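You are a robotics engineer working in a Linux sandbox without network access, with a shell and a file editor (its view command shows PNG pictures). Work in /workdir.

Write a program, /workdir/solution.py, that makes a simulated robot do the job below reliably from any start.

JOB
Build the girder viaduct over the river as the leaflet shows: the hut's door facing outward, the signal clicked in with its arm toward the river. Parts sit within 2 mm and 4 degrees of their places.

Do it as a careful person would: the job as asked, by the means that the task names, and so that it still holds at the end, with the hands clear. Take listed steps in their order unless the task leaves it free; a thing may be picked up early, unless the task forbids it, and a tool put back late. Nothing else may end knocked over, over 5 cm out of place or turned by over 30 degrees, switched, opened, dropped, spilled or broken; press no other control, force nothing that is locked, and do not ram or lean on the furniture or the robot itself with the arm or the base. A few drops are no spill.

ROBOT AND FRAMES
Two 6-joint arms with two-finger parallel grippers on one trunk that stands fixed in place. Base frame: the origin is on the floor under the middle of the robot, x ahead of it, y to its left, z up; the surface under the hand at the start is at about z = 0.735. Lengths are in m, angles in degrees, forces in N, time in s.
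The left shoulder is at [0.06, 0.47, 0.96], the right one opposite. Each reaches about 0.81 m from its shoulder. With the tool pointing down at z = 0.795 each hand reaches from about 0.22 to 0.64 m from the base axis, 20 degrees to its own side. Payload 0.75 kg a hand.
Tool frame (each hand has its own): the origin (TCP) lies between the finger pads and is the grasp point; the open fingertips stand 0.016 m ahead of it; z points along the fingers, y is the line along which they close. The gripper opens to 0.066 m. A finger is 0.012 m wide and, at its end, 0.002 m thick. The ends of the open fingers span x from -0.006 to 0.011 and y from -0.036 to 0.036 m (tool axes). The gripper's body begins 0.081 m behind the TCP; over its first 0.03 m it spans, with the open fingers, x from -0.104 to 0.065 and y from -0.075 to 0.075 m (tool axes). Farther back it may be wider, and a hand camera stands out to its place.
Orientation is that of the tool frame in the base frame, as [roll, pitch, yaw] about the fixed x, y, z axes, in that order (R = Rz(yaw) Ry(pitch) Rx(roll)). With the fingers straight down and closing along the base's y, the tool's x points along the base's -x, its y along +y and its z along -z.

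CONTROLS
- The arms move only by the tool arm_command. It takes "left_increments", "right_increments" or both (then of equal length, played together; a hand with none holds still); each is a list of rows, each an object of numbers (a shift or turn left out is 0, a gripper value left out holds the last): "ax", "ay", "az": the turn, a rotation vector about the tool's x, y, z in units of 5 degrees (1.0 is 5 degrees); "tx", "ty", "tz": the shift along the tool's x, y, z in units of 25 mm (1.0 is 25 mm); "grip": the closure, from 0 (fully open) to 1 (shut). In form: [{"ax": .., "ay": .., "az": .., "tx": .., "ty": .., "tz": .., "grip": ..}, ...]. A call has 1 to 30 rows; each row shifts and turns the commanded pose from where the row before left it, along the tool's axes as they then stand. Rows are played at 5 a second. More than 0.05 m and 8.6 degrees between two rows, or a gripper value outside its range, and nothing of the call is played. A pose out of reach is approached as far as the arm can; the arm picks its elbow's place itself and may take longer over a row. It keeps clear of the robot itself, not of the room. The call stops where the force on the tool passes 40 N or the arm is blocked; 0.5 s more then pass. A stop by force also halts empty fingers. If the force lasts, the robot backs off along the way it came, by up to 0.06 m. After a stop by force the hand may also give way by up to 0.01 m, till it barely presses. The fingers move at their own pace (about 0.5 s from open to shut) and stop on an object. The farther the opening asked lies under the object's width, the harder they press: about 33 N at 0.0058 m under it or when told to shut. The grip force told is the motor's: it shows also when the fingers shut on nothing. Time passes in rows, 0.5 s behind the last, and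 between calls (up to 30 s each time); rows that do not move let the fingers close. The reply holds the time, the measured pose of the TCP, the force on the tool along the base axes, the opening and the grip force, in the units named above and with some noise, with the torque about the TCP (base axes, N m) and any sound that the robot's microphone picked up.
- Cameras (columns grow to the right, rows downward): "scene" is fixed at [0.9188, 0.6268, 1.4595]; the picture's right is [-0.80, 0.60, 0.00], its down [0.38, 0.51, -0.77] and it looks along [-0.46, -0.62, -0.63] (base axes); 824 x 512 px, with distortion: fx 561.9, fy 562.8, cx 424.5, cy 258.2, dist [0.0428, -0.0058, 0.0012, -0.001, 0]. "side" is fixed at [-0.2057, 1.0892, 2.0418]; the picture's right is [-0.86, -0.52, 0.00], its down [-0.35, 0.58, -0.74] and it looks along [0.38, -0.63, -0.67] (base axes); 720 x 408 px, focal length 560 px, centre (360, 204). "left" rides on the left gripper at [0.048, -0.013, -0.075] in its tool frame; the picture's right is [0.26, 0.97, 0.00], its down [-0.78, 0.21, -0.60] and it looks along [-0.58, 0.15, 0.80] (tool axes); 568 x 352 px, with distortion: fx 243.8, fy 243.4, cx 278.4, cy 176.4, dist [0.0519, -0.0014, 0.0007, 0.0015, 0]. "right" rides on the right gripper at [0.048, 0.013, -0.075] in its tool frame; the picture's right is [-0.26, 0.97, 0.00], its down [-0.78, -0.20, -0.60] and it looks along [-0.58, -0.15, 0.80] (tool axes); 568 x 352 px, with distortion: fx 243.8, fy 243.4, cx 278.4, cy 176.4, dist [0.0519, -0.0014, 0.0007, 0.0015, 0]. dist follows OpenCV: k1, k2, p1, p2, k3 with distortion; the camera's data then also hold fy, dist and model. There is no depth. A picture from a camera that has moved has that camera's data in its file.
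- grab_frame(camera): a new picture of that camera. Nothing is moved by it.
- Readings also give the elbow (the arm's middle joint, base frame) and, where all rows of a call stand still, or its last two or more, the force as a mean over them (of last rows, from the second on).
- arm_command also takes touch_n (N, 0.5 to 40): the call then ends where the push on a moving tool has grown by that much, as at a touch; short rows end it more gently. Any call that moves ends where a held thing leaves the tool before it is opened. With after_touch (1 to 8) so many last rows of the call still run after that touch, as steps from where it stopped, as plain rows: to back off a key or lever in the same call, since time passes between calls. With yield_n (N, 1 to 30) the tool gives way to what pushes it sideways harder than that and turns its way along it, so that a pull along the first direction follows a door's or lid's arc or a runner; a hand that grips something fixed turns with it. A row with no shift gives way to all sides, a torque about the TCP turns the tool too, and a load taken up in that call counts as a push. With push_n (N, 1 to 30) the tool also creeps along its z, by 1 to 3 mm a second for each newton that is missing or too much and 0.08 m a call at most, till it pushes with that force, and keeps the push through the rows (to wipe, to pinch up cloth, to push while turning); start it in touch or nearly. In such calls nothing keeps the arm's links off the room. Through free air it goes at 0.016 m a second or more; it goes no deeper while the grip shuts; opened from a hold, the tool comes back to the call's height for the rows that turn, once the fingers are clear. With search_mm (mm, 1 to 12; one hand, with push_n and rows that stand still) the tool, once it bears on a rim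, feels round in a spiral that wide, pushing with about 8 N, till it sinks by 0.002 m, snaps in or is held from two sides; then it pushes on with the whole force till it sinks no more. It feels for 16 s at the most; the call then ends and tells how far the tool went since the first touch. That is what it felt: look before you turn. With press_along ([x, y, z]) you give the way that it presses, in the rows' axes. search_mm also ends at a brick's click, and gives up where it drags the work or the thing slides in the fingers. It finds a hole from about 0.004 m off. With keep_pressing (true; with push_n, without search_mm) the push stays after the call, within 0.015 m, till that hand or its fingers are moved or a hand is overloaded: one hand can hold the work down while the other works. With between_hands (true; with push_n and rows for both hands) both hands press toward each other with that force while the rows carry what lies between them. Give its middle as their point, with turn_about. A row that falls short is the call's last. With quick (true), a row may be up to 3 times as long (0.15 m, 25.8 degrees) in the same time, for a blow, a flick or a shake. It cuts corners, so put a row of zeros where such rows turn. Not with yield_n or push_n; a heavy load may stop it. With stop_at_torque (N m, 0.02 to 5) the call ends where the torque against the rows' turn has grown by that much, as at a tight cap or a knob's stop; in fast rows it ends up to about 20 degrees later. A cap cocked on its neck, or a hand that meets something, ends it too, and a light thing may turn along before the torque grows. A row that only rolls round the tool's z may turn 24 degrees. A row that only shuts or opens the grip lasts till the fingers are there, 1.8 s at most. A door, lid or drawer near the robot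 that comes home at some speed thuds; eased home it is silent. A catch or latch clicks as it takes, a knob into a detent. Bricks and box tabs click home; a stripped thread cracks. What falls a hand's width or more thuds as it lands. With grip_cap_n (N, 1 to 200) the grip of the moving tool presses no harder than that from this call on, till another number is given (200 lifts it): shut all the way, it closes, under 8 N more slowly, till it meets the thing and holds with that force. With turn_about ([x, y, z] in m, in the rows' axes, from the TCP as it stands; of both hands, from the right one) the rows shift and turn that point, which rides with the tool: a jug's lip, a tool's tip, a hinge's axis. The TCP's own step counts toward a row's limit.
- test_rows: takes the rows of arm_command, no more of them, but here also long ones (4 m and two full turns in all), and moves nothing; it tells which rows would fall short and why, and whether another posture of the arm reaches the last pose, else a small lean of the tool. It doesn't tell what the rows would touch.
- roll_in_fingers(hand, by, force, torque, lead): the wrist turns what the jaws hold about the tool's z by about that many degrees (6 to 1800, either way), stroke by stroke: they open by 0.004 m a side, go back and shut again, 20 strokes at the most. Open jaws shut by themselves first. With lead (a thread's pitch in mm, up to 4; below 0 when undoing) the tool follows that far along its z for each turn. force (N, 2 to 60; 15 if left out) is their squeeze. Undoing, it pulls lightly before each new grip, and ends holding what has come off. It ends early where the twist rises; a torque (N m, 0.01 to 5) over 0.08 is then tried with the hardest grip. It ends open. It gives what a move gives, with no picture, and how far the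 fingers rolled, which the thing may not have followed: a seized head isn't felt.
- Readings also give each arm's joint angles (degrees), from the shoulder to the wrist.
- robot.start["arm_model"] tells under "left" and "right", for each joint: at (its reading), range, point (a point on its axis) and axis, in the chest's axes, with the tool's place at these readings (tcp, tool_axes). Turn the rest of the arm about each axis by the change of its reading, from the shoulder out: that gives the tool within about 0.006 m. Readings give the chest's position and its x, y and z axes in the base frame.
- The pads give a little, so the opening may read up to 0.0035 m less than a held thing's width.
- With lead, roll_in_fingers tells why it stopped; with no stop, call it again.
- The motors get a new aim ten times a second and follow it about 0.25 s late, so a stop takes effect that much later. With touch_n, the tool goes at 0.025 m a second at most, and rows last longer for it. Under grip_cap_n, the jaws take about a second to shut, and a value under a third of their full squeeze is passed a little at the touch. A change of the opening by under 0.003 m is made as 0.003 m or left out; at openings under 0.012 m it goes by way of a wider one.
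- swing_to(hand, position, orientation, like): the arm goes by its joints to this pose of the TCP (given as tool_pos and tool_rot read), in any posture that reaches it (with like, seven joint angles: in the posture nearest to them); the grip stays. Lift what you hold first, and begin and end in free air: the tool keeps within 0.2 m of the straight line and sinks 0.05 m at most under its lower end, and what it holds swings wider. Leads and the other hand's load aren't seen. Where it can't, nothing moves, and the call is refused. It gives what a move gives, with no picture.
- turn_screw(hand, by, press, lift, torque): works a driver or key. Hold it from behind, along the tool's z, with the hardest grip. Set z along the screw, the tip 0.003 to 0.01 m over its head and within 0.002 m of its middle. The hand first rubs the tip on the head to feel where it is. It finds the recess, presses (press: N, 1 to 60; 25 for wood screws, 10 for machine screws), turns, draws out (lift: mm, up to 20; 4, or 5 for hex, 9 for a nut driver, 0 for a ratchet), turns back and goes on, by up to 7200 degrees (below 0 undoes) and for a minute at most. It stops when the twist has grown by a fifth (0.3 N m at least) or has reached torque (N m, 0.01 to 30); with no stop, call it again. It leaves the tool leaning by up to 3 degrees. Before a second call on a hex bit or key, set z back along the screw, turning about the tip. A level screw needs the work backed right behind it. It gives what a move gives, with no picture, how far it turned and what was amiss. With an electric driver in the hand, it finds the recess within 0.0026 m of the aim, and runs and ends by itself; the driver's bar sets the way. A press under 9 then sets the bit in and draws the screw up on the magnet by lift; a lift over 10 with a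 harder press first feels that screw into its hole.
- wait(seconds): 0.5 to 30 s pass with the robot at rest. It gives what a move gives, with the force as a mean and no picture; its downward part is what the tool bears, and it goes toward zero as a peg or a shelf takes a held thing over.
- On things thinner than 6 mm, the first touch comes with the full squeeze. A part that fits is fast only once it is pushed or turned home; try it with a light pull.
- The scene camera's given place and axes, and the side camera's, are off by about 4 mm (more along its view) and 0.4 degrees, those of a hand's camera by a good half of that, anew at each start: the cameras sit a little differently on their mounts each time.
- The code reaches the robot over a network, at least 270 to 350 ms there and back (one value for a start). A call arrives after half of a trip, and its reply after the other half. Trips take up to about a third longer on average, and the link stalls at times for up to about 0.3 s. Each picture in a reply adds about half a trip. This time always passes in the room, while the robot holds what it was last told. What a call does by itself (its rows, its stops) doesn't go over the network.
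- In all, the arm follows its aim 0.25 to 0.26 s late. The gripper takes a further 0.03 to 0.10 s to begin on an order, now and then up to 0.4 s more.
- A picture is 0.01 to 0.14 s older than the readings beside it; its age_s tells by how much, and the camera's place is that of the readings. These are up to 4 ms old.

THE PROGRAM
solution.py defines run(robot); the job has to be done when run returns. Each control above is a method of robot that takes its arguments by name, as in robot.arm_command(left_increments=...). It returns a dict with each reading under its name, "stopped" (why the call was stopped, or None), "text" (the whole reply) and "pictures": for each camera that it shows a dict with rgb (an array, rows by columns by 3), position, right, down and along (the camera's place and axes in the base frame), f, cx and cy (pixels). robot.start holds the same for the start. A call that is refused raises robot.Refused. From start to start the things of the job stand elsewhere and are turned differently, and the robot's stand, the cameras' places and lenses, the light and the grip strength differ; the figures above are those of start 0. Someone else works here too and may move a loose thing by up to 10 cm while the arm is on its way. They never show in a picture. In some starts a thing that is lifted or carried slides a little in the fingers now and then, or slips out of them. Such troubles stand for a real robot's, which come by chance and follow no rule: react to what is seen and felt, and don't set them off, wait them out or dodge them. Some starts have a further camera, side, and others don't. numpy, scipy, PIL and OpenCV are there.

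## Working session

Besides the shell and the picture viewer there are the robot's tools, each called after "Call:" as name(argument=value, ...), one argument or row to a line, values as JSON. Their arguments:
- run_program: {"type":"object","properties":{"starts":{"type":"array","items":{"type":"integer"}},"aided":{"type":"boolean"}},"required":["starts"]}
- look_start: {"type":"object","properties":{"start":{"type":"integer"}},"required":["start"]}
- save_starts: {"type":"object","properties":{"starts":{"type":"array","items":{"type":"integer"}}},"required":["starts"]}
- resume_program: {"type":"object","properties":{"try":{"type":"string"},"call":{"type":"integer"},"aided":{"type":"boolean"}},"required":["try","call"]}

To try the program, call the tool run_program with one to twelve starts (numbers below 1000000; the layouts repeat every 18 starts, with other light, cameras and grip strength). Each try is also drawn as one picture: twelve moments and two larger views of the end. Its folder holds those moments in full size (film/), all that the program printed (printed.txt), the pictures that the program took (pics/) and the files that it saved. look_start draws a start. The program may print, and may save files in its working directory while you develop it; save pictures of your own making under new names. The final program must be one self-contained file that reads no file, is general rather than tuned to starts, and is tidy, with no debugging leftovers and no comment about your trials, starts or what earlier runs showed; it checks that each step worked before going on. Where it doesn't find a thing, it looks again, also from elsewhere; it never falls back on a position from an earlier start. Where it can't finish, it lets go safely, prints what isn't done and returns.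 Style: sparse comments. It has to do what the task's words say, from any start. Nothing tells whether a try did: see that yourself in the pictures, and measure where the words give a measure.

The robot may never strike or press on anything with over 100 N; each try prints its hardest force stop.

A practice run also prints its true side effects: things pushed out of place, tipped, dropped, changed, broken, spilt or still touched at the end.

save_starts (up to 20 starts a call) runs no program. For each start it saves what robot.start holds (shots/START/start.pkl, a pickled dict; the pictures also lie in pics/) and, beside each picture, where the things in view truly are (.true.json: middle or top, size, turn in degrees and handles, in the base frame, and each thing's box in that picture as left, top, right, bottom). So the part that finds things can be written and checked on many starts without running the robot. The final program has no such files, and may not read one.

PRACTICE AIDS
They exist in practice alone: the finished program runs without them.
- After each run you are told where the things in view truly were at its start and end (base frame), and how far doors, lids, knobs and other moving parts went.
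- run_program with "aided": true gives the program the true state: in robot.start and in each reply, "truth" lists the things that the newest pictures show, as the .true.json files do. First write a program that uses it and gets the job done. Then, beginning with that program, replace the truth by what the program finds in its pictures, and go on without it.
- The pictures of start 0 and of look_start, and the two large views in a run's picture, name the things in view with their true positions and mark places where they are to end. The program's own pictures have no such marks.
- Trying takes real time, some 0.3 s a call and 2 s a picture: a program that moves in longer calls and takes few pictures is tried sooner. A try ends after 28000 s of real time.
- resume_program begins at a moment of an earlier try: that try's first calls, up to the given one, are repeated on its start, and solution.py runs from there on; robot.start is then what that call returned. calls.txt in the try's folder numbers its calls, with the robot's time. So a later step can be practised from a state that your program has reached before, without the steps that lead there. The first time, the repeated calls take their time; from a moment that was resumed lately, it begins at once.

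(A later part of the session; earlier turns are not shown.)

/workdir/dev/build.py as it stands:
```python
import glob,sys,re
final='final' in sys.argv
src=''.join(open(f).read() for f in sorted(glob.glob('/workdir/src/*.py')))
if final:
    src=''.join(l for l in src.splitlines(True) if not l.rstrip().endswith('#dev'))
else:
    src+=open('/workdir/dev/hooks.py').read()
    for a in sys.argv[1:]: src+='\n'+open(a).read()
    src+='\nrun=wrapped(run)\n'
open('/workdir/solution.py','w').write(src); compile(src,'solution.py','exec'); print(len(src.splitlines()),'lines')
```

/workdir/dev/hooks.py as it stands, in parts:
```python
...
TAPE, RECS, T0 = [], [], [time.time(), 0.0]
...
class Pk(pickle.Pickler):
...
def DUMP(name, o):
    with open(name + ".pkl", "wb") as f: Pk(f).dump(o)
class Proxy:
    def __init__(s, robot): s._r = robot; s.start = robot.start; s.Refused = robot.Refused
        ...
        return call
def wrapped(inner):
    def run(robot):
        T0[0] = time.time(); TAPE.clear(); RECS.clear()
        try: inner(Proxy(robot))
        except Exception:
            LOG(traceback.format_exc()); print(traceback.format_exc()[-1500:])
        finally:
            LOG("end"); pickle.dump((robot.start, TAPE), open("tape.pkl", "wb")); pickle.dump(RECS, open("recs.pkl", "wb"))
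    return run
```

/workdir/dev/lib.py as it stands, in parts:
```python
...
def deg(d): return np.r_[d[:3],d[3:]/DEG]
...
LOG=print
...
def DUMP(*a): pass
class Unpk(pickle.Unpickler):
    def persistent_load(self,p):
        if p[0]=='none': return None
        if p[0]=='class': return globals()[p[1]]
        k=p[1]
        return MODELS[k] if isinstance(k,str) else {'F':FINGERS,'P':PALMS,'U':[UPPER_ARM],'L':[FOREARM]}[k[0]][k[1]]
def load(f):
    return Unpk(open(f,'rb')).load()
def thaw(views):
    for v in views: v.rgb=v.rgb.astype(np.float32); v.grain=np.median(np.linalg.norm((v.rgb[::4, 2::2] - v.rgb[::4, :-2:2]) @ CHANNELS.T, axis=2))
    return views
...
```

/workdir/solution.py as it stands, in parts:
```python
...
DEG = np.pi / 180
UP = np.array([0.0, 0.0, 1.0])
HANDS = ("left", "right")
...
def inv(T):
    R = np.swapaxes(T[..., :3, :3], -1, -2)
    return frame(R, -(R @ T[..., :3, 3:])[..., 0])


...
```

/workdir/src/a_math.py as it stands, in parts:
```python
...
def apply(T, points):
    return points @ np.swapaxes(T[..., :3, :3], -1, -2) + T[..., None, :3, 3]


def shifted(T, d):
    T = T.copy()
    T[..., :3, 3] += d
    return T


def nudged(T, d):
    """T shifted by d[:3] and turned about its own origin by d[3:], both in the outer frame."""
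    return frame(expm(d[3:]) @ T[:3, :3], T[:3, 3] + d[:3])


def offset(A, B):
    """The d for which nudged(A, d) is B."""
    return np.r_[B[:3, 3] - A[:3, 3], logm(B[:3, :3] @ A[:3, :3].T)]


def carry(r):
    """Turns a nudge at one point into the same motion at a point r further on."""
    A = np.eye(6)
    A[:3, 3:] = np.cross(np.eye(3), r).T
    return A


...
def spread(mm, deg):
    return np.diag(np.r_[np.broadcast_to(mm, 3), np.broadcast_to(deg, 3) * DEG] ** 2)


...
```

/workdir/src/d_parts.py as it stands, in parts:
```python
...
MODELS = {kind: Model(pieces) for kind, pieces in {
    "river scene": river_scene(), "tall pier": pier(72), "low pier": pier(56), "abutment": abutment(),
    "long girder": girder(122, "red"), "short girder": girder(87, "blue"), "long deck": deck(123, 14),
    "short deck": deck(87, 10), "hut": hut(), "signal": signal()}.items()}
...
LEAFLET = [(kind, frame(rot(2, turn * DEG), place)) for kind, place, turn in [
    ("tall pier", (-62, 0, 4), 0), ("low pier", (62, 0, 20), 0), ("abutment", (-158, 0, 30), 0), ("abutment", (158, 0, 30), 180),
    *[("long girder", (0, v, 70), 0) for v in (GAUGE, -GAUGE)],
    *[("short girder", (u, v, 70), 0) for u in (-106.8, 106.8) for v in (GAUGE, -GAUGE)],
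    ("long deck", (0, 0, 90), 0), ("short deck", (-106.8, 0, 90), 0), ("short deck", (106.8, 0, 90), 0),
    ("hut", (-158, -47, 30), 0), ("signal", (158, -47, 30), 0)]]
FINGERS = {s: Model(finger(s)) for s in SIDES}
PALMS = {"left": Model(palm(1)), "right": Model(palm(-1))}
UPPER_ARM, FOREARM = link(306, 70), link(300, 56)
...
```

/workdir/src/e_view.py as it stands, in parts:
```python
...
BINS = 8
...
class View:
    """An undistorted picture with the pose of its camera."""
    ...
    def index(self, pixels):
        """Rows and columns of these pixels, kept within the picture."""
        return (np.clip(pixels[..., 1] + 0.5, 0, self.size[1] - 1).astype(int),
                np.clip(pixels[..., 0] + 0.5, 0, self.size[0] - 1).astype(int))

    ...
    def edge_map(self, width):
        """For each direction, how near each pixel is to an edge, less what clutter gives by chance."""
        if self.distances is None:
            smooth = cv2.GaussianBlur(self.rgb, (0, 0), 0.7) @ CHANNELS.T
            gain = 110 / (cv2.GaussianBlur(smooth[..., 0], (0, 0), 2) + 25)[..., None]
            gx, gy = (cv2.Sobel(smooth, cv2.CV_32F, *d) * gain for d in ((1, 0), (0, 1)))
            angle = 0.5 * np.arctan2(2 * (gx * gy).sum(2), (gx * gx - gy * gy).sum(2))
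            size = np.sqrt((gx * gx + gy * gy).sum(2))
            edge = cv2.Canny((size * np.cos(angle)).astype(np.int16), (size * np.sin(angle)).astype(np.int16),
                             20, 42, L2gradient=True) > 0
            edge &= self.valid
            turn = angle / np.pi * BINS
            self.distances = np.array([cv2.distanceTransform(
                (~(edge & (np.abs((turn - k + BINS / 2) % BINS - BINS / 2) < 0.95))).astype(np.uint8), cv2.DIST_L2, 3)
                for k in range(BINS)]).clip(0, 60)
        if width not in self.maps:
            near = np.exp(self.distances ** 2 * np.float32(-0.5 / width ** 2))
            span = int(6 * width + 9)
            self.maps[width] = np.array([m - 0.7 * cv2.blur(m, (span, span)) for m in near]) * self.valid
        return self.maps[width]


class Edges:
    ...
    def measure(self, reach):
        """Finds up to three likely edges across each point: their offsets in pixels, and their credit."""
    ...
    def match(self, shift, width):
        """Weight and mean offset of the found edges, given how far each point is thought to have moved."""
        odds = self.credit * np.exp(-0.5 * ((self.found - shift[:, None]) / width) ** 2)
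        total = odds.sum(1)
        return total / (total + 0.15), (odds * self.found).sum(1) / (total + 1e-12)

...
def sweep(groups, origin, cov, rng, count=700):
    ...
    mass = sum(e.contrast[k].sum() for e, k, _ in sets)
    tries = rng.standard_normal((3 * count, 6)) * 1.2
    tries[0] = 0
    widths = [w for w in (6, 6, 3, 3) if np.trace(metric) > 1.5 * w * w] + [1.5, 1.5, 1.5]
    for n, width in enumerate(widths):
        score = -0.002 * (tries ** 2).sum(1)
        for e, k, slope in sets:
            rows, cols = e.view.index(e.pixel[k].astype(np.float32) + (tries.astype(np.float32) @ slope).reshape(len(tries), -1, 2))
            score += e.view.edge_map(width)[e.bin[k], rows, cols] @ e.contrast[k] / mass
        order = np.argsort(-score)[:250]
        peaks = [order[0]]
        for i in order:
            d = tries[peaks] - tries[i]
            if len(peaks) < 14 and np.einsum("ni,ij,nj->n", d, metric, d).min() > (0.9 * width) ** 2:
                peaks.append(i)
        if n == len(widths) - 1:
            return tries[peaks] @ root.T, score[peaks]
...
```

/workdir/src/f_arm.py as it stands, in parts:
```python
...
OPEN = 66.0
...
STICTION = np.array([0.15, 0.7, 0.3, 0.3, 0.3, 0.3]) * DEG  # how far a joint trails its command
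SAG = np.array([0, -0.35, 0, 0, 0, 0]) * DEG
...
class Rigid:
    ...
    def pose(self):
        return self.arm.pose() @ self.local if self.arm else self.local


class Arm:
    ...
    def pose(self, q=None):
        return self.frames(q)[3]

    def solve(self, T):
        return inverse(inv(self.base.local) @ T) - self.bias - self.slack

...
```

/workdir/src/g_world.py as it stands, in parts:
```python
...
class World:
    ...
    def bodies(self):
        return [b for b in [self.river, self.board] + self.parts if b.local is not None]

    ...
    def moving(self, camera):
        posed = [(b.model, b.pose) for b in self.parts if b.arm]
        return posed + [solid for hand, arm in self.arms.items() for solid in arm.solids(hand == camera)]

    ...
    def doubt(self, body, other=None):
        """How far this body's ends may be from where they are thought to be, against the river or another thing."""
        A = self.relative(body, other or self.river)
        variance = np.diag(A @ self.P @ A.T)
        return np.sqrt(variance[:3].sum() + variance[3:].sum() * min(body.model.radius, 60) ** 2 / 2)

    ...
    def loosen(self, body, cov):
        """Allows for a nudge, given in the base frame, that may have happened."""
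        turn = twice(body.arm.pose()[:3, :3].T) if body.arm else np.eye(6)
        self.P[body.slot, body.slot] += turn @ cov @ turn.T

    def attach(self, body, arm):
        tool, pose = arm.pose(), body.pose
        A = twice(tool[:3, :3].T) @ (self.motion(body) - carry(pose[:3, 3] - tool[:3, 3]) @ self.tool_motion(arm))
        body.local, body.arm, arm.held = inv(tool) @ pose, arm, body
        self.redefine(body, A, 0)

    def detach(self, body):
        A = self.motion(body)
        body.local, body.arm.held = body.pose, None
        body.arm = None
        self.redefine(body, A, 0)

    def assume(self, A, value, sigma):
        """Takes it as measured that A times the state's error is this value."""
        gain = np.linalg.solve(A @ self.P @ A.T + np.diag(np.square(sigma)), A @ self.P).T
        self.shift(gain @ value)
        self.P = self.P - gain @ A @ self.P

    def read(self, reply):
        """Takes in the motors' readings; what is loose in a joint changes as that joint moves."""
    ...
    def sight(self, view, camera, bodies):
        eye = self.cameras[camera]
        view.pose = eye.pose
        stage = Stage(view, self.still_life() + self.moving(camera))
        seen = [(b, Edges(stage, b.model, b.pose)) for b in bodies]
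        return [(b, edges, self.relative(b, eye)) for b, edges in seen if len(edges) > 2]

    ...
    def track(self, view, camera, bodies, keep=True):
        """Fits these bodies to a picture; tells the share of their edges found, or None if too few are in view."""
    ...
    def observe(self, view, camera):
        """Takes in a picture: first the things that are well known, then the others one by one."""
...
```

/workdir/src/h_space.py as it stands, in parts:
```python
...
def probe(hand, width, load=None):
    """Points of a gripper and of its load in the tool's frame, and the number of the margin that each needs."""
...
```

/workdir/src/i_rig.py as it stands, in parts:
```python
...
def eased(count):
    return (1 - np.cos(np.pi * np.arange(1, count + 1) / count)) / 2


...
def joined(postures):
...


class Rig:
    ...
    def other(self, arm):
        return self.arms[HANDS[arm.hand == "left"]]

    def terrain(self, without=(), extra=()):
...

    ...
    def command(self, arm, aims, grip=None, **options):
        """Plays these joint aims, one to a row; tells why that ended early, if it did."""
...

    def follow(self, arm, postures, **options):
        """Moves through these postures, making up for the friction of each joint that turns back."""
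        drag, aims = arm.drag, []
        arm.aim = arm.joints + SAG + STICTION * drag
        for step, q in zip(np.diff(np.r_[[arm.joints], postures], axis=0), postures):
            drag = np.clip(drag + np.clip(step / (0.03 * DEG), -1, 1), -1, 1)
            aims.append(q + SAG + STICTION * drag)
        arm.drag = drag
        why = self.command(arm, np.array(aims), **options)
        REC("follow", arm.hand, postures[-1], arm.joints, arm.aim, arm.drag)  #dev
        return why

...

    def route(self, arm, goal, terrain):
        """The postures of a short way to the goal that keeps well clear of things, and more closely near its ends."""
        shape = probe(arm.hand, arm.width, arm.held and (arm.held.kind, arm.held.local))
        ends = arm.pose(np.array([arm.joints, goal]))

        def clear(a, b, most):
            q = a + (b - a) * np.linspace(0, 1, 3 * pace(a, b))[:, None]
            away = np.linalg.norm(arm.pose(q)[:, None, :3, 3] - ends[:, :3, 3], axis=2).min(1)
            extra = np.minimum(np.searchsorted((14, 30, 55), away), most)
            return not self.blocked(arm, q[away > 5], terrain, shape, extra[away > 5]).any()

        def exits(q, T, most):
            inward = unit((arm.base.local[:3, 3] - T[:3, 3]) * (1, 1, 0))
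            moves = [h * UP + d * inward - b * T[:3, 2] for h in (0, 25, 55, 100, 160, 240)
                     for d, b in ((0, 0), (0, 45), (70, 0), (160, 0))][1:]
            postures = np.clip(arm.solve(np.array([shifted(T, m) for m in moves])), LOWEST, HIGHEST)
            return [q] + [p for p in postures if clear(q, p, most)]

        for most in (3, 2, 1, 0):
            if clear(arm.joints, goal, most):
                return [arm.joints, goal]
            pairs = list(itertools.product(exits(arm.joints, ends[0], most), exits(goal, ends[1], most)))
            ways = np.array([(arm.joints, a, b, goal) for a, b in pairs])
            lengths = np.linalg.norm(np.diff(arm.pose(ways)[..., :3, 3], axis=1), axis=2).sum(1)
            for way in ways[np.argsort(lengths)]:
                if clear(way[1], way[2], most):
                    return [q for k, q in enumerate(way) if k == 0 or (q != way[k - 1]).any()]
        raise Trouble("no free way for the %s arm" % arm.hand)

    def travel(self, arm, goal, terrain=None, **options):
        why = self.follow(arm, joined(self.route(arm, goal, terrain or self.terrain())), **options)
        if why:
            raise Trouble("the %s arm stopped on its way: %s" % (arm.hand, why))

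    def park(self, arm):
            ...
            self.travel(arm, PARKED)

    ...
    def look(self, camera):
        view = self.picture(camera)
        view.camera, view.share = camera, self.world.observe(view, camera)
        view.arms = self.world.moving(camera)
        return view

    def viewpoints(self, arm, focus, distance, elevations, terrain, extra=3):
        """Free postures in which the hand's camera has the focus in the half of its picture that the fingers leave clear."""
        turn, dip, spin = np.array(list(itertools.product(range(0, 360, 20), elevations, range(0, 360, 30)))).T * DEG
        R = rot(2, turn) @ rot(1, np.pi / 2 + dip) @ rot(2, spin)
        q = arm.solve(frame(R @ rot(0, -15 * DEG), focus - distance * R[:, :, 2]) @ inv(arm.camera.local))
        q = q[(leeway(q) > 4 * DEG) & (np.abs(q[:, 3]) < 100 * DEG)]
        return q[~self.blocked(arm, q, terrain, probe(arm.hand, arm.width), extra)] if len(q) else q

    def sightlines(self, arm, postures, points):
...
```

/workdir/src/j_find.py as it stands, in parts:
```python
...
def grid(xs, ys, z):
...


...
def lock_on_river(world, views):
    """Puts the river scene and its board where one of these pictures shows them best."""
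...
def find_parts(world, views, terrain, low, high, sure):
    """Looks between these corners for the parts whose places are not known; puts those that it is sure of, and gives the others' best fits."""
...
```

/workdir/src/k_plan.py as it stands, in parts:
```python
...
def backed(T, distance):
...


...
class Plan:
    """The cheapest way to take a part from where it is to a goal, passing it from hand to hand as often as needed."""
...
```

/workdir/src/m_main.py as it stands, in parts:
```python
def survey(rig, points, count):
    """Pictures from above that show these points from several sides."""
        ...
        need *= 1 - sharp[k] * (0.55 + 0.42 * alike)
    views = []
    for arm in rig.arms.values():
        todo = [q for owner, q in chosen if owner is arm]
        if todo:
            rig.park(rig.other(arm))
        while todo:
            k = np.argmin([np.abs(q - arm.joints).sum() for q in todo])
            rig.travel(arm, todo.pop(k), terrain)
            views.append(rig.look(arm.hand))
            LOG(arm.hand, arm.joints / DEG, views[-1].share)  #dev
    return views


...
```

```bash
cd /workdir; python - <<'E'
import re
def sub(f,a,b):
    s=open(f).read(); assert s.count(a)==1,(f,a,s.count(a)); open(f,'w').write(s.replace(a,b))
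sub('src/e_view.py',"""                for k in range(BINS)]).clip(0, 60)
        if width not in self.maps:
            near = np.exp(self.distances ** 2 * np.float32(-0.5 / width ** 2))
            span = int(6 * width + 9)
            self.maps[width] = np.array([m - 0.7 * cv2.blur(m, (span, span)) for m in near]) * self.valid
""","""                for k in range(BINS)]).clip(0, 31).__mul__(8).astype(np.uint8)
        if width not in self.maps:
            near = np.float32(100 * np.exp(-0.5 * (np.arange(256) / 8 / width) ** 2))[self.distances]
            span = int(6 * width + 9)
            self.maps[width] = np.array([np.rint(m - 0.7 * cv2.blur(m, (span, span))) for m in near], np.int8) * self.valid
""")
sub('src/e_view.py',"""            self.distances = np.array([cv2.distanceTransform(""","""            self.distances = np.array([8 * cv2.distanceTransform(""")
sub('src/e_view.py',"""for k in range(BINS)]).clip(0, 31).__mul__(8).astype(np.uint8)""","""for k in range(BINS)]).clip(0, 255).astype(np.uint8)""")
sub('src/e_view.py',"@ e.contrast[k] / mass","@ e.contrast[k] / (100 * mass)")
sub('src/i_rig.py','''    def follow(self, arm, postures, **options):
        """Moves through these postures, making up for the friction of each joint that turns back."""
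        drag, aims = arm.drag, []
        arm.aim = arm.joints + SAG + STICTION * drag
        for step, q in zip(np.diff(np.r_[[arm.joints], postures], axis=0), postures):
            drag = np.clip(drag + np.clip(step / (0.03 * DEG), -1, 1), -1, 1)
            aims.append(q + SAG + STICTION * drag)
        arm.drag = drag
''','''    def follow(self, arm, postures, free=True, **options):
        """Moves through these postures, making up for the friction of each joint that turns back."""
        drag, aims = arm.drag, []
        if free:
            arm.aim = arm.joints + SAG + STICTION * drag
        for step, q in zip(np.diff(np.r_[[arm.joints], postures], axis=0), postures):
            drag = np.clip(drag + np.clip(step / (0.03 * DEG), -1, 1), -1, 1)
            aims.append(q + SAG + STICTION * drag)
        arm.drag = drag
''')
sub('src/i_rig.py','''    def route(self, arm, goal, terrain):
        """The postures of a short way to the goal that keeps well clear of things, and more closely near its ends."""
        shape = probe(arm.hand, arm.width, arm.held and (arm.held.kind, arm.held.local))
''','''    def route(self, arm, goal, terrain, width):
        """The postures of a short way to the goal that keeps well clear of things, and more closely near its ends."""
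        shape = probe(arm.hand, width, arm.held and (arm.held.kind, arm.held.local))
''')
sub('src/i_rig.py','''    def travel(self, arm, goal, terrain=None, **options):
        why = self.follow(arm, joined(self.route(arm, goal, terrain or self.terrain())), **options)
        if why:
''','''    def travel(self, arm, goal, terrain=None, grip=None):
        way = self.route(arm, goal, terrain or self.terrain(), arm.width if grip is None else grip)
        why = self.follow(arm, joined(way), grip=grip)
        if why:
''')
E
cat > src/l_skills.py <<'E'


# ---------------------------------------------------------------- handling a part

def size_of(d, radius=40):
    return np.linalg.norm(np.r_[d[:3], radius * d[3:]])


class Fitter(Rig):
    """Takes, passes and sets parts."""

    def glide(self, arm, goal, step=7, **options):
        start = arm.pose()
        d = offset(start, goal)
        count = int(size_of(d, 150) / step) + 2
        return self.follow(arm, arm.solve(np.array([nudged(start, d * t) for t in eased(count)])), **options)

    def run_in(self, arm, goal, back, **options):
        """Comes to the goal from this far back, so that every joint arrives from a known side."""
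        q = arm.solve(goal)
        away = arm.solve(shifted(goal, back)) - q
        away += 0.15 * DEG * np.sign(away)
        lead = int(np.abs(q + away - arm.joints).max() / DEG) + 2
        there = arm.joints + (q + away - arm.joints) * np.linspace(0, 1, lead + 1)[1:, None]
        return self.follow(arm, np.r_[there, [q + away], q + away * np.array([0.7, 0.35, 0.1, 0])[:, None]], **options)

    def home_in(self, arm, goal, back, tolerance, tries=3):
        for _ in range(tries):
            self.run_in(arm, goal, back)
            miss = offset(arm.pose(), goal)
            LOG("   miss", deg(miss))  #dev
            if size_of(miss) < tolerance:
                break

    def set_grip(self, arm, width, rows=1):
        self.command(arm, np.array([arm.aim] * rows), grip=width)

    def relax(self, arm):
        """Aims where the arm is, so that it neither pushes nor springs."""
        arm.drag = np.zeros(6)
        self.command(arm, np.array([arm.joints + SAG] * 2))

    def take(self, arm, body, grasp, width, gap):
        self.travel(arm, arm.solve(backed(body.pose @ grasp, RUN_UP)), grip=min(width + 2 * gap, OPEN))
        self.world.loosen(body, spread((1, 1, 0.1), (0.2, 0.2, 1)))
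        self.watch(arm, body)
        self.glide(arm, backed(body.pose @ grasp, 14))
        self.watch(arm, body)
        goal = body.pose @ grasp
        self.glide(arm, backed(goal, 4), 4)
        LOG("   miss", deg(offset(arm.pose(), backed(goal, 4))))  #dev
        self.home_in(arm, goal, -4 * goal[:3, 2], 1.2)
        self.watch(arm, body)
        self.set_grip(arm, 0)
        LOG("shut", arm.width, width, self.reply[arm.hand + "_grip_force"], deg(offset(arm.pose(), goal)))  #dev

    def hold(self, arm, body, grasp):
        """Notes that the fingers have centred and squared the part."""
        world = self.world
        world.attach(body, arm)
        before = body.local  #dev
        self.squeeze(body, grasp)
        LOG("   squared", deg(offset(before, body.local)))  #dev

    def squeeze(self, body, grasp):
        world = self.world
        pinch = apply(grasp, PINCH[None])[0]
        normal = np.round(grasp[:3, 1])
        r = body.local[:3, :3] @ pinch
        C = carry(-r)
        world.P[body.slot, body.slot] += C @ spread((0.7, 2, 0.7), (3, 1.5, 3)) @ C.T
        A = np.zeros((3, len(world.P)))
        A[:, body.slot] = carry(r)[[1, 3, 5]]
        turn = np.cross(body.local[:3, :3] @ normal, (0, 1, 0))
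        world.assume(A, np.array([-(body.local[1, 3] + r[1]), turn[0], turn[2]]), (0.4, 2 * DEG, 1 * DEG))

    def watch(self, arm, body):
        before = inv(arm.pose()) @ body.pose  #dev
        view = self.look(arm.hand)
        LOG("look", arm.hand, "firm", view.share, body.kind, body.support, "doubt", self.world.doubt(body), "moved", deg(offset(before, inv(arm.pose()) @ body.pose)))  #dev
        SHOW(self.world, view)  #dev
        return view

    def pick(self, plan):
        arm, k, _ = plan.legs[0]
        body = plan.body
        self.park(self.other(arm))
        self.take(arm, body, plan.poses[k], plan.widths[k], plan.gaps[arm][k])
        self.hold(arm, body, plan.poses[k])
        self.watch(arm, body)
        self.glide(arm, shifted(arm.pose(), 16 * UP), 4)
        self.world.loosen(body, spread(0.5, 1.5))
        self.watch(arm, body)

    def let_go(self, arm, body, gap):
        self.set_grip(arm, min(arm.width + 2 * gap + 2, OPEN))
        self.glide(arm, backed(arm.pose(), RUN_UP), 5)

    def hand_over(self, plan, leg):
        taker, k, air = leg
        body, giver = plan.body, self.other(taker)
        self.travel(giver, giver.solve(air @ inv(body.local)))
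        self.take(taker, body, plan.poses[k], plan.widths[k], GAPS[0])
        self.world.detach(body)
        self.hold(taker, body, plan.poses[k])
        self.watch(taker, body)
        self.let_go(giver, body, GAPS[0])
        self.world.loosen(body, spread(0.5, 1.5))
        self.watch(taker, body)
        self.park(giver)

    def tool_for(self, body, pose):
        return pose @ inv(body.local)
E
cat >> dev/hooks.py <<'E'
def SHOW(w, v):
    im = (255 * (cv2.resize(v.rgb, None, fx=2, fy=2, interpolation=cv2.INTER_CUBIC).clip(0, 255) / 255) ** .75).astype(np.uint8)
    for _, e, _ in w.sight(v, v.camera, w.bodies()):
        for q, c in zip(e.pixel, e.measure(2.5).match(np.zeros(len(e)), .8)[0]):
            cv2.circle(im, tuple(((q + .5) * 8 - 2).astype(int)), 4, (255, 0, 255) if c > .4 else (0, 255, 255), -1, cv2.LINE_AA, 2)
    cv2.imwrite("o%04d.jpg" % len(TAPE), im[..., ::-1], [1, 88])
def TRUE(w, body):
    T = [t for t in TAPE[-1][2].get("truth", []) if t["name"].split()[-1] == body.kind.split()[-1]]
    c = apply(body.pose, body.model.middle[None])[0]
    if T:
        t = min(T, key=lambda t: np.linalg.norm(np.array(t["centre"]) * 1000 - c))
        LOG("   true", t["centre"], t["yaw"], t["tilt"], "est", c, np.arctan2(body.pose[1, 0], body.pose[0, 0]) / DEG, np.arccos(min(1, body.pose[2, 2])) / DEG)
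E
cat >> dev/lib.py <<'E'
def SHOW(*a): pass
def TRUE(*a): pass
E
python - <<'E'
s=open('/workdir/src/m_main.py').read()
i=s.index('def run(robot)')
open('/workdir/src/m_main.py','w').write(s[:i]+'''def get_bearings(rig, robot):
    world = rig.world
    views = {camera: View(picture) for camera, picture in robot.start["pictures"].items()}
    for hand in HANDS:
        world.track(views[hand], hand, world.jaws[hand])
    lock_on_river(world, views)
    for camera, view in views.items():
        world.observe(view, camera)
    points = apply(world.river.pose, grid(np.arange(-490, 491, 28), np.arange(-230, 181, 28), 0).reshape(-1, 3))
    local = apply(inv(world.river.pose), points)
    points = points[(local[:, 1] < 116) | (np.abs(local[:, 0]) > 210)]
    views = survey(rig, points, 14)
    for arm in rig.arms.values():
        rig.park(arm)
    views.append(rig.look("scene"))
    for view in views:
        rig.restate(view)
    corners = apply(world.river.pose, np.array([[-510, -240, 0], [510, 200, 0]]))
    for sure in (0.7, 0.62):
        if any(b.local is None for b in world.parts):
            find_parts(world, views, rig.terrain(), corners.min(0)[:2], corners.max(0)[:2], sure)
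    LOG("missing", [b.kind for b in world.parts if b.local is None])  #dev


def run(robot):
    rig = Fitter(robot)
    get_bearings(rig, robot)
    DUMP("found", rig)  #dev
''')
def sub(f,a,b):
    s=open(f).read(); assert s.count(a)==1,(f,a,s.count(a)); open(f,'w').write(s.replace(a,b))
sub('/workdir/src/i_rig.py','''        view.arms = self.world.moving(camera)
        return view
''','''        view.arms = self.world.moving(camera)
        view.joints = self.arms[camera].joints if camera in HANDS else None
        return view

    def restate(self, view):
        """Brings an older picture's pose up to what is now known of its camera and arm."""
        camera, old = self.world.cameras[view.camera], view.pose
        view.pose = camera.arm.pose(view.joints) @ camera.local if camera.arm else camera.pose
        if camera.arm:
            view.arms = [(model, view.pose @ inv(old) @ T) for model, T in view.arms]
''')
sub('/workdir/src/m_main.py',"rig.travel(arm, todo.pop(k), terrain)","rig.travel(arm, todo.pop(k), terrain, grip=14)")
sub('/workdir/dev/hooks.py','''def wrapped(inner):''','''class Unpk(pickle.Unpickler):
    def persistent_load(self, p):
        if p[0] == "none": return None
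        if p[0] == "class": return globals()[p[1]]
        k = p[1]
        return MODELS[k] if isinstance(k, str) else {"F": FINGERS, "P": PALMS, "U": [UPPER_ARM], "L": [FOREARM]}[k[0]][k[1]]
def LOAD(f, robot):
    rig = Unpk(open("/workdir/runs/" + f + ".pkl", "rb")).load(); rig.robot = robot
    return rig
def wrapped(inner):''')
sub('/workdir/dev/hooks.py','''    with open(name + ".pkl", "wb") as f: Pk(f).dump(o)''','''    with open(name + ".pkl", "wb") as f: Pk(f).dump(o)
    LOG("dumped", name)''')
sub('/workdir/dev/hooks.py','''LOG("end");''','''LOG("end, MB", __import__("resource").getrusage(0).ru_maxrss // 1024);''')
E
mkdir -p exp; cat > exp/e1.py <<'E'
def desc(p):
    return ' > '.join('%s w%.0f c%s' % (a.hand, p.widths[k], np.round(apply(p.poses[k], PINCH[None])[0]).tolist()) for a, k, _ in p.legs) + ' %.1f' % p.cost
def run(robot):
    rig = Fitter(robot); w = rig.world
    get_bearings(rig, robot)
    DUMP("found", rig)
    kind, place = LEAFLET[0]
    body = next(b for b in w.parts if b.kind == kind)
    plan = Plan(rig, body, w.river.pose @ place, rig.terrain([body])); LOG(desc(plan))
    rig.pick(plan); TRUE(w, body)
    for leg in plan.legs[1:]:
        rig.hand_over(plan, leg); TRUE(w, body)
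    arm = body.arm
    place = inv(w.river.pose) @ plan.goal
    at = lambda h: rig.tool_for(body, shifted(w.river.pose @ place, h * UP))
    rig.travel(arm, arm.solve(at(24)))
    rig.watch(arm, body); TRUE(w, body)
    rig.home_in(arm, at(10), 5 * UP, .4)
    rig.watch(arm, body); TRUE(w, body)
    rig.home_in(arm, at(8), 5 * UP, .3, 5)
    rig.watch(arm, body); TRUE(w, body)
    DUMP("hover", rig)
    LOG("off", deg(offset(w.river.pose @ place, body.pose)), arm.force)
    for h in (5, 2, -2):
        rig.follow(arm, arm.joints + (arm.solve(at(h)) - arm.solve(shifted(at(0), offset(at(0), arm.pose())[2] * UP))) * np.array([.3, .6, 1])[:, None], free=False)
        LOG("off", h, deg(offset(w.river.pose @ place, body.pose)), arm.force)
    w.loosen(body, spread(.3, 1)); rig.watch(arm, body); TRUE(w, body)
    LOG("off", deg(offset(w.river.pose @ place, body.pose)), arm.force)
E
python dev/build.py exp/e1.py
```

```text
1910 lines
```

Call:
run_program(
  starts=[8,3,0],
  aided=true,
)

```text
start 8: the program ran to its end; ended at 209 s after 67 calls; force stops 0; side effects: via tall is still touched; picture: runs/011_start8/film.png
truly, at the start (base frame, m): tall pier middle [0.475, 0.296, 0.78], turned -113.0 degrees; low pier middle [0.576, 0.294, 0.772], turned -16.0 degrees; abutment middle [0.585, -0.3, 0.78], turned -103.0 degrees; abutment middle [0.366, -0.407, 0.78], turned 82.0 degrees; long girder middle [0.295, -0.05, 0.757], turned -90.0 degrees; short girder middle [0.295, 0.09, 0.757], turned -90.0 degrees; short girder middle [0.295, -0.19, 0.757], turned -90.0 degrees; long girder middle [0.343, -0.05, 0.757], turned -90.0 degrees; short girder middle [0.348, 0.198, 0.757], turned -93.0 degrees; short girder middle [0.343, -0.19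, 0.757], turned -90.0 degrees; long track deck middle [0.266, 0.294, 0.75], turned -91.0 degrees; short track deck middle [0.322, -0.297, 0.75], turned 83.0 degrees; short track deck middle [0.54, -0.412, 0.75], turned 81.0 degrees; brick hut middle [0.385, 0.308, 0.765], turned 132.0 degrees; semaphore signal middle [0.39, 0.198, 0.798], turned -90.0 degrees; river scene middle [0.455, -0.05, 0.766], turned -90.0 degrees
truly, at the end (base frame, m): tall pier middle [0.455, 0.012, 0.784], turned 90.0 degrees; low pier middle [0.576, 0.294, 0.772], turned -16.0 degrees; abutment middle [0.585, -0.3, 0.78], turned -103.0 degrees; abutment middle [0.366, -0.407, 0.78], turned 82.0 degrees; long girder middle [0.295, -0.05, 0.757], turned -90.0 degrees; short girder middle [0.295, 0.09, 0.757], turned -90.0 degrees; short girder middle [0.295, -0.19, 0.757], turned -90.0 degrees; long girder middle [0.343, -0.05, 0.757], turned -90.0 degrees; short girder middle [0.348, 0.198, 0.757], turned -94.0 degrees; short girder middle [0.343, -0.19, 0.757], turned -90.0 degrees; long track deck middle [0.266, 0.294, 0.75], turned -91.0 degrees; short track deck middle [0.322, -0.297, 0.75], turned 83.0 degrees; short track deck middle [0.54, -0.412, 0.75], turned 81.0 degrees; brick hut middle [0.385, 0.308, 0.765], turned 132.0 degrees; semaphore signal middle [0.39, 0.197, 0.798], turned -90.0 degrees; river scene middle [0.455, -0.05, 0.766], turned -90.0 degrees

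start 3: the program ran to its end; ended at 261 s after 73 calls; force stops 0; side effects: via tall is still touched; picture: runs/011_start3/film.png
truly, at the start (base frame, m): tall pier middle [0.329, 0.278, 0.78], turned 91.0 degrees; low pier middle [0.57, 0.278, 0.772], turned -45.0 degrees; abutment middle [0.629, -0.258, 0.78], turned -151.0 degrees; abutment middle [0.533, -0.299, 0.78], turned -111.0 degrees; long girder middle [0.345, 0.05, 0.757], turned -90.0 degrees; short girder middle [0.308, 0.187, 0.757], turned -116.0 degrees; short girder middle [0.345, -0.09, 0.757], turned -90.0 degrees; long girder middle [0.596, 0.174, 0.757], turned 90.0 degrees; short girder middle [0.363, 0.315, 0.757], turned -176.0 degrees; short girder middle [0.393, -0.09, 0.757], turned -90.0 degrees; long track deck middle [0.438, 0.466, 0.746], turned 161.0 degrees; short track deck middle [0.39, -0.211, 0.75], turned -153.0 degrees; short track deck middle [0.361, -0.321, 0.75], turned 14.0 degrees; brick hut middle [0.304, 0.109, 0.765], turned 0.0 degrees; semaphore signal middle [0.44, 0.298, 0.798], turned -90.0 degrees; river scene middle [0.505, 0.05, 0.766], turned -90.0 degrees
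truly, at the end (base frame, m): tall pier middle [0.51, 0.114, 0.79], turned -89.0 degrees; low pier middle [0.57, 0.278, 0.772], turned -45.0 degrees; abutment middle [0.629, -0.258, 0.78], turned -150.0 degrees; abutment middle [0.533, -0.299, 0.78], turned -111.0 degrees; long girder middle [0.345, 0.05, 0.757], turned -90.0 degrees; short girder middle [0.308, 0.187, 0.757], turned -116.0 degrees; short girder middle [0.345, -0.09, 0.757], turned -90.0 degrees; long girder middle [0.596, 0.174, 0.757], turned 90.0 degrees; short girder middle [0.363, 0.315, 0.757], turned -176.0 degrees; short girder middle [0.393, -0.09, 0.757], turned -90.0 degrees; long track deck middle [0.438, 0.466, 0.746], turned 161.0 degrees; short track deck middle [0.39, -0.211, 0.75], turned -153.0 degrees; short track deck middle [0.361, -0.321, 0.75], turned 14.0 degrees; brick hut middle [0.304, 0.109, 0.765], turned 0.0 degrees; semaphore signal middle [0.44, 0.297, 0.798], turned -90.0 degrees; river scene middle [0.505, 0.05, 0.766], turned -90.0 degrees

start 0: the program ran to its end; ended at 225 s after 70 calls; force stops 0; side effects: none; picture: runs/011_start0/film.png
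truly, at the start (base frame, m): tall pier middle [0.505, 0.389, 0.748], turned -85.0 degrees; low pier middle [0.608, 0.317, 0.772], turned 1.0 degrees; abutment middle [0.635, -0.29, 0.78], turned 90.0 degrees; abutment middle [0.572, -0.402, 0.78], turned 165.0 degrees; long girder middle [0.445, -0.05, 0.757], turned -90.0 degrees; short girder middle [0.402, 0.051, 0.757], turned -76.0 degrees; short girder middle [0.419, -0.155, 0.757], turned -84.0 degrees; long girder middle [0.493, -0.05, 0.757], turned -90.0 degrees; short girder middle [0.502, 0.238, 0.757], turned 71.0 degrees; short girder middle [0.721, -0.335, 0.757], turned -67.0 degrees; long track deck middle [0.442, 0.243, 0.75], turned -90.0 degrees; short track deck middle [0.472, -0.328, 0.75], turned -90.0 degrees; short track deck middle [0.444, -0.412, 0.75], turned -179.0 degrees; brick hut middle [0.726, 0.212, 0.765], turned -17.0 degrees; semaphore signal middle [0.54, 0.198, 0.798], turned -90.0 degrees; river scene middle [0.605, -0.05, 0.766], turned -90.0 degrees
truly, at the end (base frame, m): tall pier middle [0.454, 0.47, 0.748], turned -86.0 degrees; low pier middle [0.608, 0.317, 0.772], turned 1.0 degrees; abutment middle [0.635, -0.29, 0.78], turned 90.0 degrees; abutment middle [0.572, -0.402, 0.78], turned 165.0 degrees; long girder middle [0.445, -0.05, 0.757], turned -90.0 degrees; short girder middle [0.402, 0.051, 0.757], turned -76.0 degrees; long girder middle [0.493, -0.05, 0.757], turned -90.0 degrees; short girder middle [0.502, 0.238, 0.757], turned 71.0 degrees; short girder middle [0.721, -0.335, 0.757], turned -67.0 degrees; long track deck middle [0.442, 0.243, 0.75], turned -90.0 degrees; short track deck middle [0.472, -0.328, 0.75], turned -90.0 degrees; short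 track deck middle [0.444, -0.412, 0.75], turned -179.0 degrees; brick hut middle [0.726, 0.212, 0.765], turned -17.0 degrees; semaphore signal middle [0.54, 0.198, 0.798], turned -90.0 degrees; river scene middle [0.605, -0.05, 0.766], turned -90.0 degrees; grey project board middle [0.66, -0.05, 0.742], turned -90.0 degrees
Traceback (most recent call last):
  File "solution.py", line 1862, in run
    try: inner(Proxy(robot))
         ~~~~~^^^^^^^^^^^^^^
  File "solution.py", line 1896, in run
    rig.travel(arm, arm.solve(at(24)))
    ~~~~~~~~~~^^^^^^^^^^^^^^^^^^^^^^^^
  File "solution.py", line 1169, in travel
    raise Trouble("the %s arm stopped on its way: %s" % (arm.hand, why))
<run_path>.Trouble: the right arm stopped on its way: out of reach
```

```bash
cd /workdir; for s in 8 3 0; do echo == $s; tail -n +15 runs/011_start$s/log.txt | cut -c1-230; done
```

```text
== 8
  37   119  116 missing []
  37   119  116 dumped found
  37   119  118 left w28 c[0.0, 0.0, 65.0] 0.3
  39   153  135 look left firm 0.78 tall pier 0.74 doubt 1.11 moved [ 1.57  1.23  0.29 -0.59  1.54 -0.58]
  41   155  137 look left firm 0.78 tall pier 0.72 doubt 0.82 moved [-0.16 -0.1  -0.35  0.06 -0.01 -0.09]
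  42   158  138    miss [ 1.59  1.25  2.84  0.37 -0.26 -0.04]
  43   160  139    miss [ 0.13 -1.6   0.06 -0.38 -0.14  0.08]
  44   162  141    miss [-0.93  0.39 -1.35  0.04  0.1  -0.25]
  45   164  142    miss [-0.5  -0.7   0.09 -0.09  0.06 -0.01]
  46   164  143 look left firm 0.75 tall pier 0.72 doubt 0.64 moved [ 0.07 -0.1  -0.1   0.23  0.36 -0.04]
  47   166  144 shut 27.3 28.0 33.1 [-0.78 -1.18 -0.09 -0.17  0.19  0.02]
  47   166  144    squared [-0.    1.78  0.   -0.28 -0.   -0.04]
  48   166  145 look left firm 0.78 tall pier 0.71 doubt 0.81 moved [-1.37 -0.77 -0.64  0.8  -0.97  0.01]
  50   169  148 look left firm 0.78 tall pier 0.72 doubt 0.7 moved [-0.12 -0.36 -0.04  0.27 -0.14  0.12]
  50   169  148    true [0.472, 0.298, 0.793] -113.0 1 est [473.41 299.1  792.67] 67.5 1.63
  53   182  161 look left firm 0.79 tall pier 0.74 doubt 0.51 moved [-0.44  0.21 -0.15 -0.21 -0.45  0.04]
  53   182  161    true [0.455, 0.015, 0.811] 90.0 1 est [457.23  15.18 810.53] -90.17 0.28
  54   186  163    miss [-2.33  2.01 -2.39  0.15  0.64  0.06]
  55   188  165    miss [ 0.16 -1.39  3.61 -0.2  -0.54 -0.23]
  56   190  167    miss [-0.32  1.25 -0.68  0.04  0.34  0.02]
  57   190  167 look left firm 0.81 tall pier 0.74 doubt 0.43 moved [-0.28  0.13 -0.11 -0.1  -0.29  0.01]
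  57   190  167    true [0.456, 0.011, 0.794] 90.0 0 est [458.1   11.35 794.4 ] -90.14 0.25
  58   193  169    miss [-0.74 -0.97  0.64 -0.05  0.14 -0.23]
  59   196  171    miss [ 0.25  0.36 -0.51  0.04 -0.05  0.02]
  60   198  172    miss [ 0.04  0.27 -1.12  0.04 -0.15  0.03]
  61   200  174    miss [ 0.18 -0.46  0.57 -0.23  0.15  0.  ]
  62   203  175    miss [-0.98  0.23 -1.54  0.24  0.14 -0.01]
  63   203  176 look left firm 0.81 tall pier 0.74 doubt 0.38 moved [-0.14  0.03 -0.07 -0.03 -0.16  0.02]
  63   203  176    true [0.456, 0.012, 0.793] 90.0 0 est [458.34  12.34 793.08] -90.02 0.37
  63   203  176 dumped hover
  63   203  176 off [ 1.07 -0.44  9.08 -0.37  0.01 -0.02] [ 0.5 -2.6  2.2]
  64   205  178 off 5 [ 0.97 -0.23  5.92 -0.17  0.01  0.04] [-2.8  3.8  3.3]
  65   206  179 off 2 [ 0.23 -0.84  2.01 -0.16  0.11 -0.05] [-2.2  2.2  2.8]
  66   208  181 off -2 [ 0.52 -0.8   0.58 -0.16  0.12  0.15] [-4.   4.2  3.5]
  67   208  182 look left firm 0.79 tall pier 0.75 doubt 0.49 moved [-0.41 -0.03 -0.2  -0.02 -0.45  0.09]
  67   208  182    true [0.455, 0.012, 0.784] 90.0 0 est [457.74  12.04 784.12] -90.01 0.59
  67   208  182 off [ 0.11 -0.63  0.13 -0.19  0.56 -0.02] [-4.   4.2  3.5]
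  67   208  182 end, MB 874
== 3
  44   169  141 missing []
  44   169  141 dumped found
  44   169  142 left w28 c[0.0, 0.0, 65.0] 0.2
  47   209  162 look left firm 0.77 tall pier 0.73 doubt 0.41 moved [-1.47 -1.07  0.96  0.37 -1.    0.04]
  49   212  164 look left firm 0.75 tall pier 0.68 doubt 0.32 moved [-0.51 -0.5  -0.1   0.22 -0.03  0.12]
  50   214  165    miss [ 2.09 -0.31  1.05  0.07 -0.16  0.16]
  51   216  166    miss [-0.56  0.03  0.45 -0.13 -0.26 -0.01]
  52   216  167 look left firm 0.75 tall pier 0.68 doubt 0.29 moved [-0.65 -0.53 -0.19  0.25  0.02  0.08]
  53   218  168 shut 27.3 28.0 32.3 [-0.3   0.26  0.73 -0.03 -0.34 -0.07]
  53   218  168    squared [-0.    0.25  0.   -0.01 -0.   -0.08]
  54   218  169 look left firm 0.77 tall pier 0.7 doubt 0.33 moved [-0.06 -0.87 -0.35  0.8   0.52  0.03]
  56   221  172 look left firm 0.77 tall pier 0.7 doubt 0.32 moved [ 0.06 -0.09  0.01  0.09  0.07  0.03]
  56   221  172    true [0.328, 0.279, 0.796] 91.0 1 est [327.41 282.25 795.6 ] 91.3 0.51
  59   235  182 look left firm 0.81 tall pier 0.69 doubt 0.18 moved [ 0.07 -0.06 -0.18 -0.01  0.03 -0.05]
  59   235  182    true [0.504, 0.112, 0.805] -90.0 1 est [503.44 116.16 804.77] -89.89 0.82
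  60   238  184    miss [-2.2   1.22 -0.49  0.35  0.25 -0.26]
  61   240  186    miss [ 0.61 -0.45  1.92 -0.25 -0.14  0.12]
  62   243  187    miss [-0.71 -0.57 -0.88  0.15  0.35 -0.21]
  63   243  188 look left firm 0.8 tall pier 0.68 doubt 0.15 moved [ 0.   -0.03 -0.03 -0.    0.02 -0.02]
  63   243  188    true [0.506, 0.112, 0.795] -90.0 0 est [505.88 116.18 794.62] -89.64 0.31
  64   246  190    miss [ 1.17  0.91 -1.01 -0.14 -0.17  0.11]
  65   248  191    miss [-0.85 -0.5   0.7   0.15  0.03 -0.04]
  66   250  192    miss [-0.14 -0.3  -0.2  -0.04 -0.07  0.02]
  67   253  194    miss [ 1.85  0.21  2.3  -0.14 -0.06  0.2 ]
  68   255  196    miss [-1.85 -0.81 -3.    0.26  0.02 -0.11]
  69   255  197 look left firm 0.8 tall pier 0.68 doubt 0.14 moved [ 0.02 -0.02 -0.02  0.    0.01 -0.02]
  69   255  197    true [0.507, 0.113, 0.795] -90.0 0 est [506.52 116.41 794.7 ] -89.77 0.22
  69   255  197 dumped hover
  69   255  197 off [ 1.62  0.56 10.72 -0.22  0.02  0.16] [ 1.1 -1.4  2.6]
  70   258  198 off 5 [ 3.08  2.46  5.97 -0.06  0.    0.48] [-1.8  1.6  1.8]
  71   259  200 off 2 [ 4.7   2.14  5.86 -0.16 -0.3   0.57] [ 1.6 -1.6  4.9]
  72   260  201 off -2 [ 5.34  1.95  5.76 -0.16 -0.4   0.57] [-11.6   7.6   9.5]
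  73   260  203 look left firm 0.8 tall pier 0.69 doubt 0.22 moved [ 0.19  0.15 -0.1  -0.13  0.15  0.01]
  73   260  203    true [0.51, 0.114, 0.79] -89.0 0 est [509.69 117.8  789.59] -89.29 0.21
  73   260  203 off [ 4.94  2.03  5.61 -0.07 -0.19  0.64] [-11.6   7.6   9.5]
  73   260  203 end, MB 862
== 0
  37   114  115 missing []
  37   114  115 dumped found
  37   114  118 left w44 c[0.0, 0.0, 18.0] > right w28 c[0.0, 0.0, 65.0] 20.9
  39   151  136 look left firm 0.77 tall pier 0.12 doubt 2.39 moved [-0.5   0.7  -0.4  -0.04  0.02  0.02]
  41   154  138 look left firm 0.75 tall pier 0.09 doubt 2.39 moved [-0.45  0.47 -0.05 -0.06 -0.02 -0.02]
  42   156  139    miss [ 0.75  0.55  0.1  -0.09  0.06  0.03]
  43   158  141    miss [-2.16  0.12 -0.08 -0.09  0.72  0.02]
  44   161  142    miss [ 2.35 -0.49  0.41  0.2  -0.61 -0.25]
  45   163  143    miss [-0.16  0.13  0.51 -0.    0.15  0.21]
  46   163  144 look left firm 0.69 tall pier 0.16 doubt 2.39 moved [-0.37  0.94  0.04 -0.02  0.03  0.01]
  47   165  145 shut 0.0 43.8 25.7 [-0.81  0.28  0.13 -0.01  0.27  0.07]
  47   165  145    squared [-0.   -0.8  -0.01  0.14 -0.    0.17]
  48   165  146 look left firm 0.71 tall pier 0.05 doubt 2.53 moved [-0.    0.01  0.21 -0.01 -0.   -0.  ]
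  50   168  148 look left firm 0.75 tall pier 0.06 doubt 3.06 moved [-0.02  0.    0.13  0.01 -0.01  0.01]
  50   168  148    true [0.454, 0.47, 0.748] -86.0 87 est [500.28 390.18 759.36] 117.33 86.85
  56   195  164 look right firm 0.78 tall pier 0.35 doubt 3.53 moved [ 0.68 -1.11 -0.5   0.07  0.1  -0.14]
  58   198  166 look right firm 0.79 tall pier 0.34 doubt 3.53 moved [ 0.59 -0.15  0.37 -0.05 -0.01 -0.05]
  59   200  167    miss [-0.55 -0.36  0.55  0.12 -0.12 -0.03]
  60   202  168    miss [-0.29 -1.49 -0.97 -0.38  0.14 -0.29]
  61   204  169    miss [0.49 0.65 0.74 0.3  0.02 0.36]
  62   204  170 look right firm 0.79 tall pier 0.34 doubt 3.53 moved [ 0.03 -0.18  0.49 -0.11 -0.02 -0.1 ]
  63   207  171 shut 0.0 28.0 25.9 [-0.92 -0.11  0.34  0.03  0.2   0.11]
  63   207  171    squared [-0.03 -4.69  0.56  6.11  0.13  0.01]
  64   207  172 look right firm 0.79 tall pier 0.4 doubt 3.76 moved [-0.03  0.   -0.05 -0.02  0.04  0.02]
  67   211  175 look right firm 0.8 tall pier 0.37 doubt 4.14 moved [ 0.01 -0.   -0.02 -0.01  0.01 -0.04]
  69   222  179    true [0.608, 0.317, 0.772] 1.0 0 est [458.6    1.34 843.61] -93.63 15.65
  70   225  180 STOP right clock: 224.6
left_tool_pos: [0.356, 0.4753, 1.1571]
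left_tool_rot: [-179.0, 25.3, -178.9]
left_contact_force: [5.8, 0.1, 1.6]
left_torque: [-0.06, -0.17, -0.02]
left_width: 0.0161
left_grip_force: 0.1
left_joint angles: [-1.9, -26.0, 0.0, 100.2, 1.4, 80.5, -1.0]
left_elbow: [-0.0179, 0.467, 1.2559]
right_tool_pos: [0.5935, -0.0007, 0.856]
right_tool_rot: [-166.2, -43.5, -13.9]
right_contact_force: [-20.7, -26.4, 8.2]
right_torque: [0.07, -0.11, 0.09]
right_width: 0.0
right_grip_force: 26.1
right_joint angles: [49.3, 69.0, 0.0, 24.0, -35.9, 56.6, -110.4]
right_elbow: [0.257, -0.242, 1.0121]
right hand out of reach, approached as far as the arm can: row 11 (row 11: joint 2 at its end (1 is at the shoulder); short by 0.006 m and 1.0 degrees)
right joints allow a turn about the tool's z of: [280.0, -60.0]
chest position: [-0.0, -0.0, 0.9599]
chest axes: [[1.0, 0.0, 0.0], [0.0, 1.0, 0.0], [0.0, 0.0, 1.0]]
  70   225  180 Traceback (most recent call last):
  File "solution.py", line 1862, in run
    try: inner(Proxy(robot))
         ~~~~~^^^^^^^^^^^^^^
  File "solution.py", line 1896, in run
    rig.travel(arm, arm.solve(at(24)))
    ~~~~~~~~~~^^^^^^^^^^^^^^^^^^^^^^^^
  File "solution.py", line 1169, in travel
    raise Trouble("the %s arm stopped on its way: %s" % (arm.hand, why))
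<run_path>.Trouble: the right arm stopped on its way: out of reach

  70   225  180 end, MB 901
```

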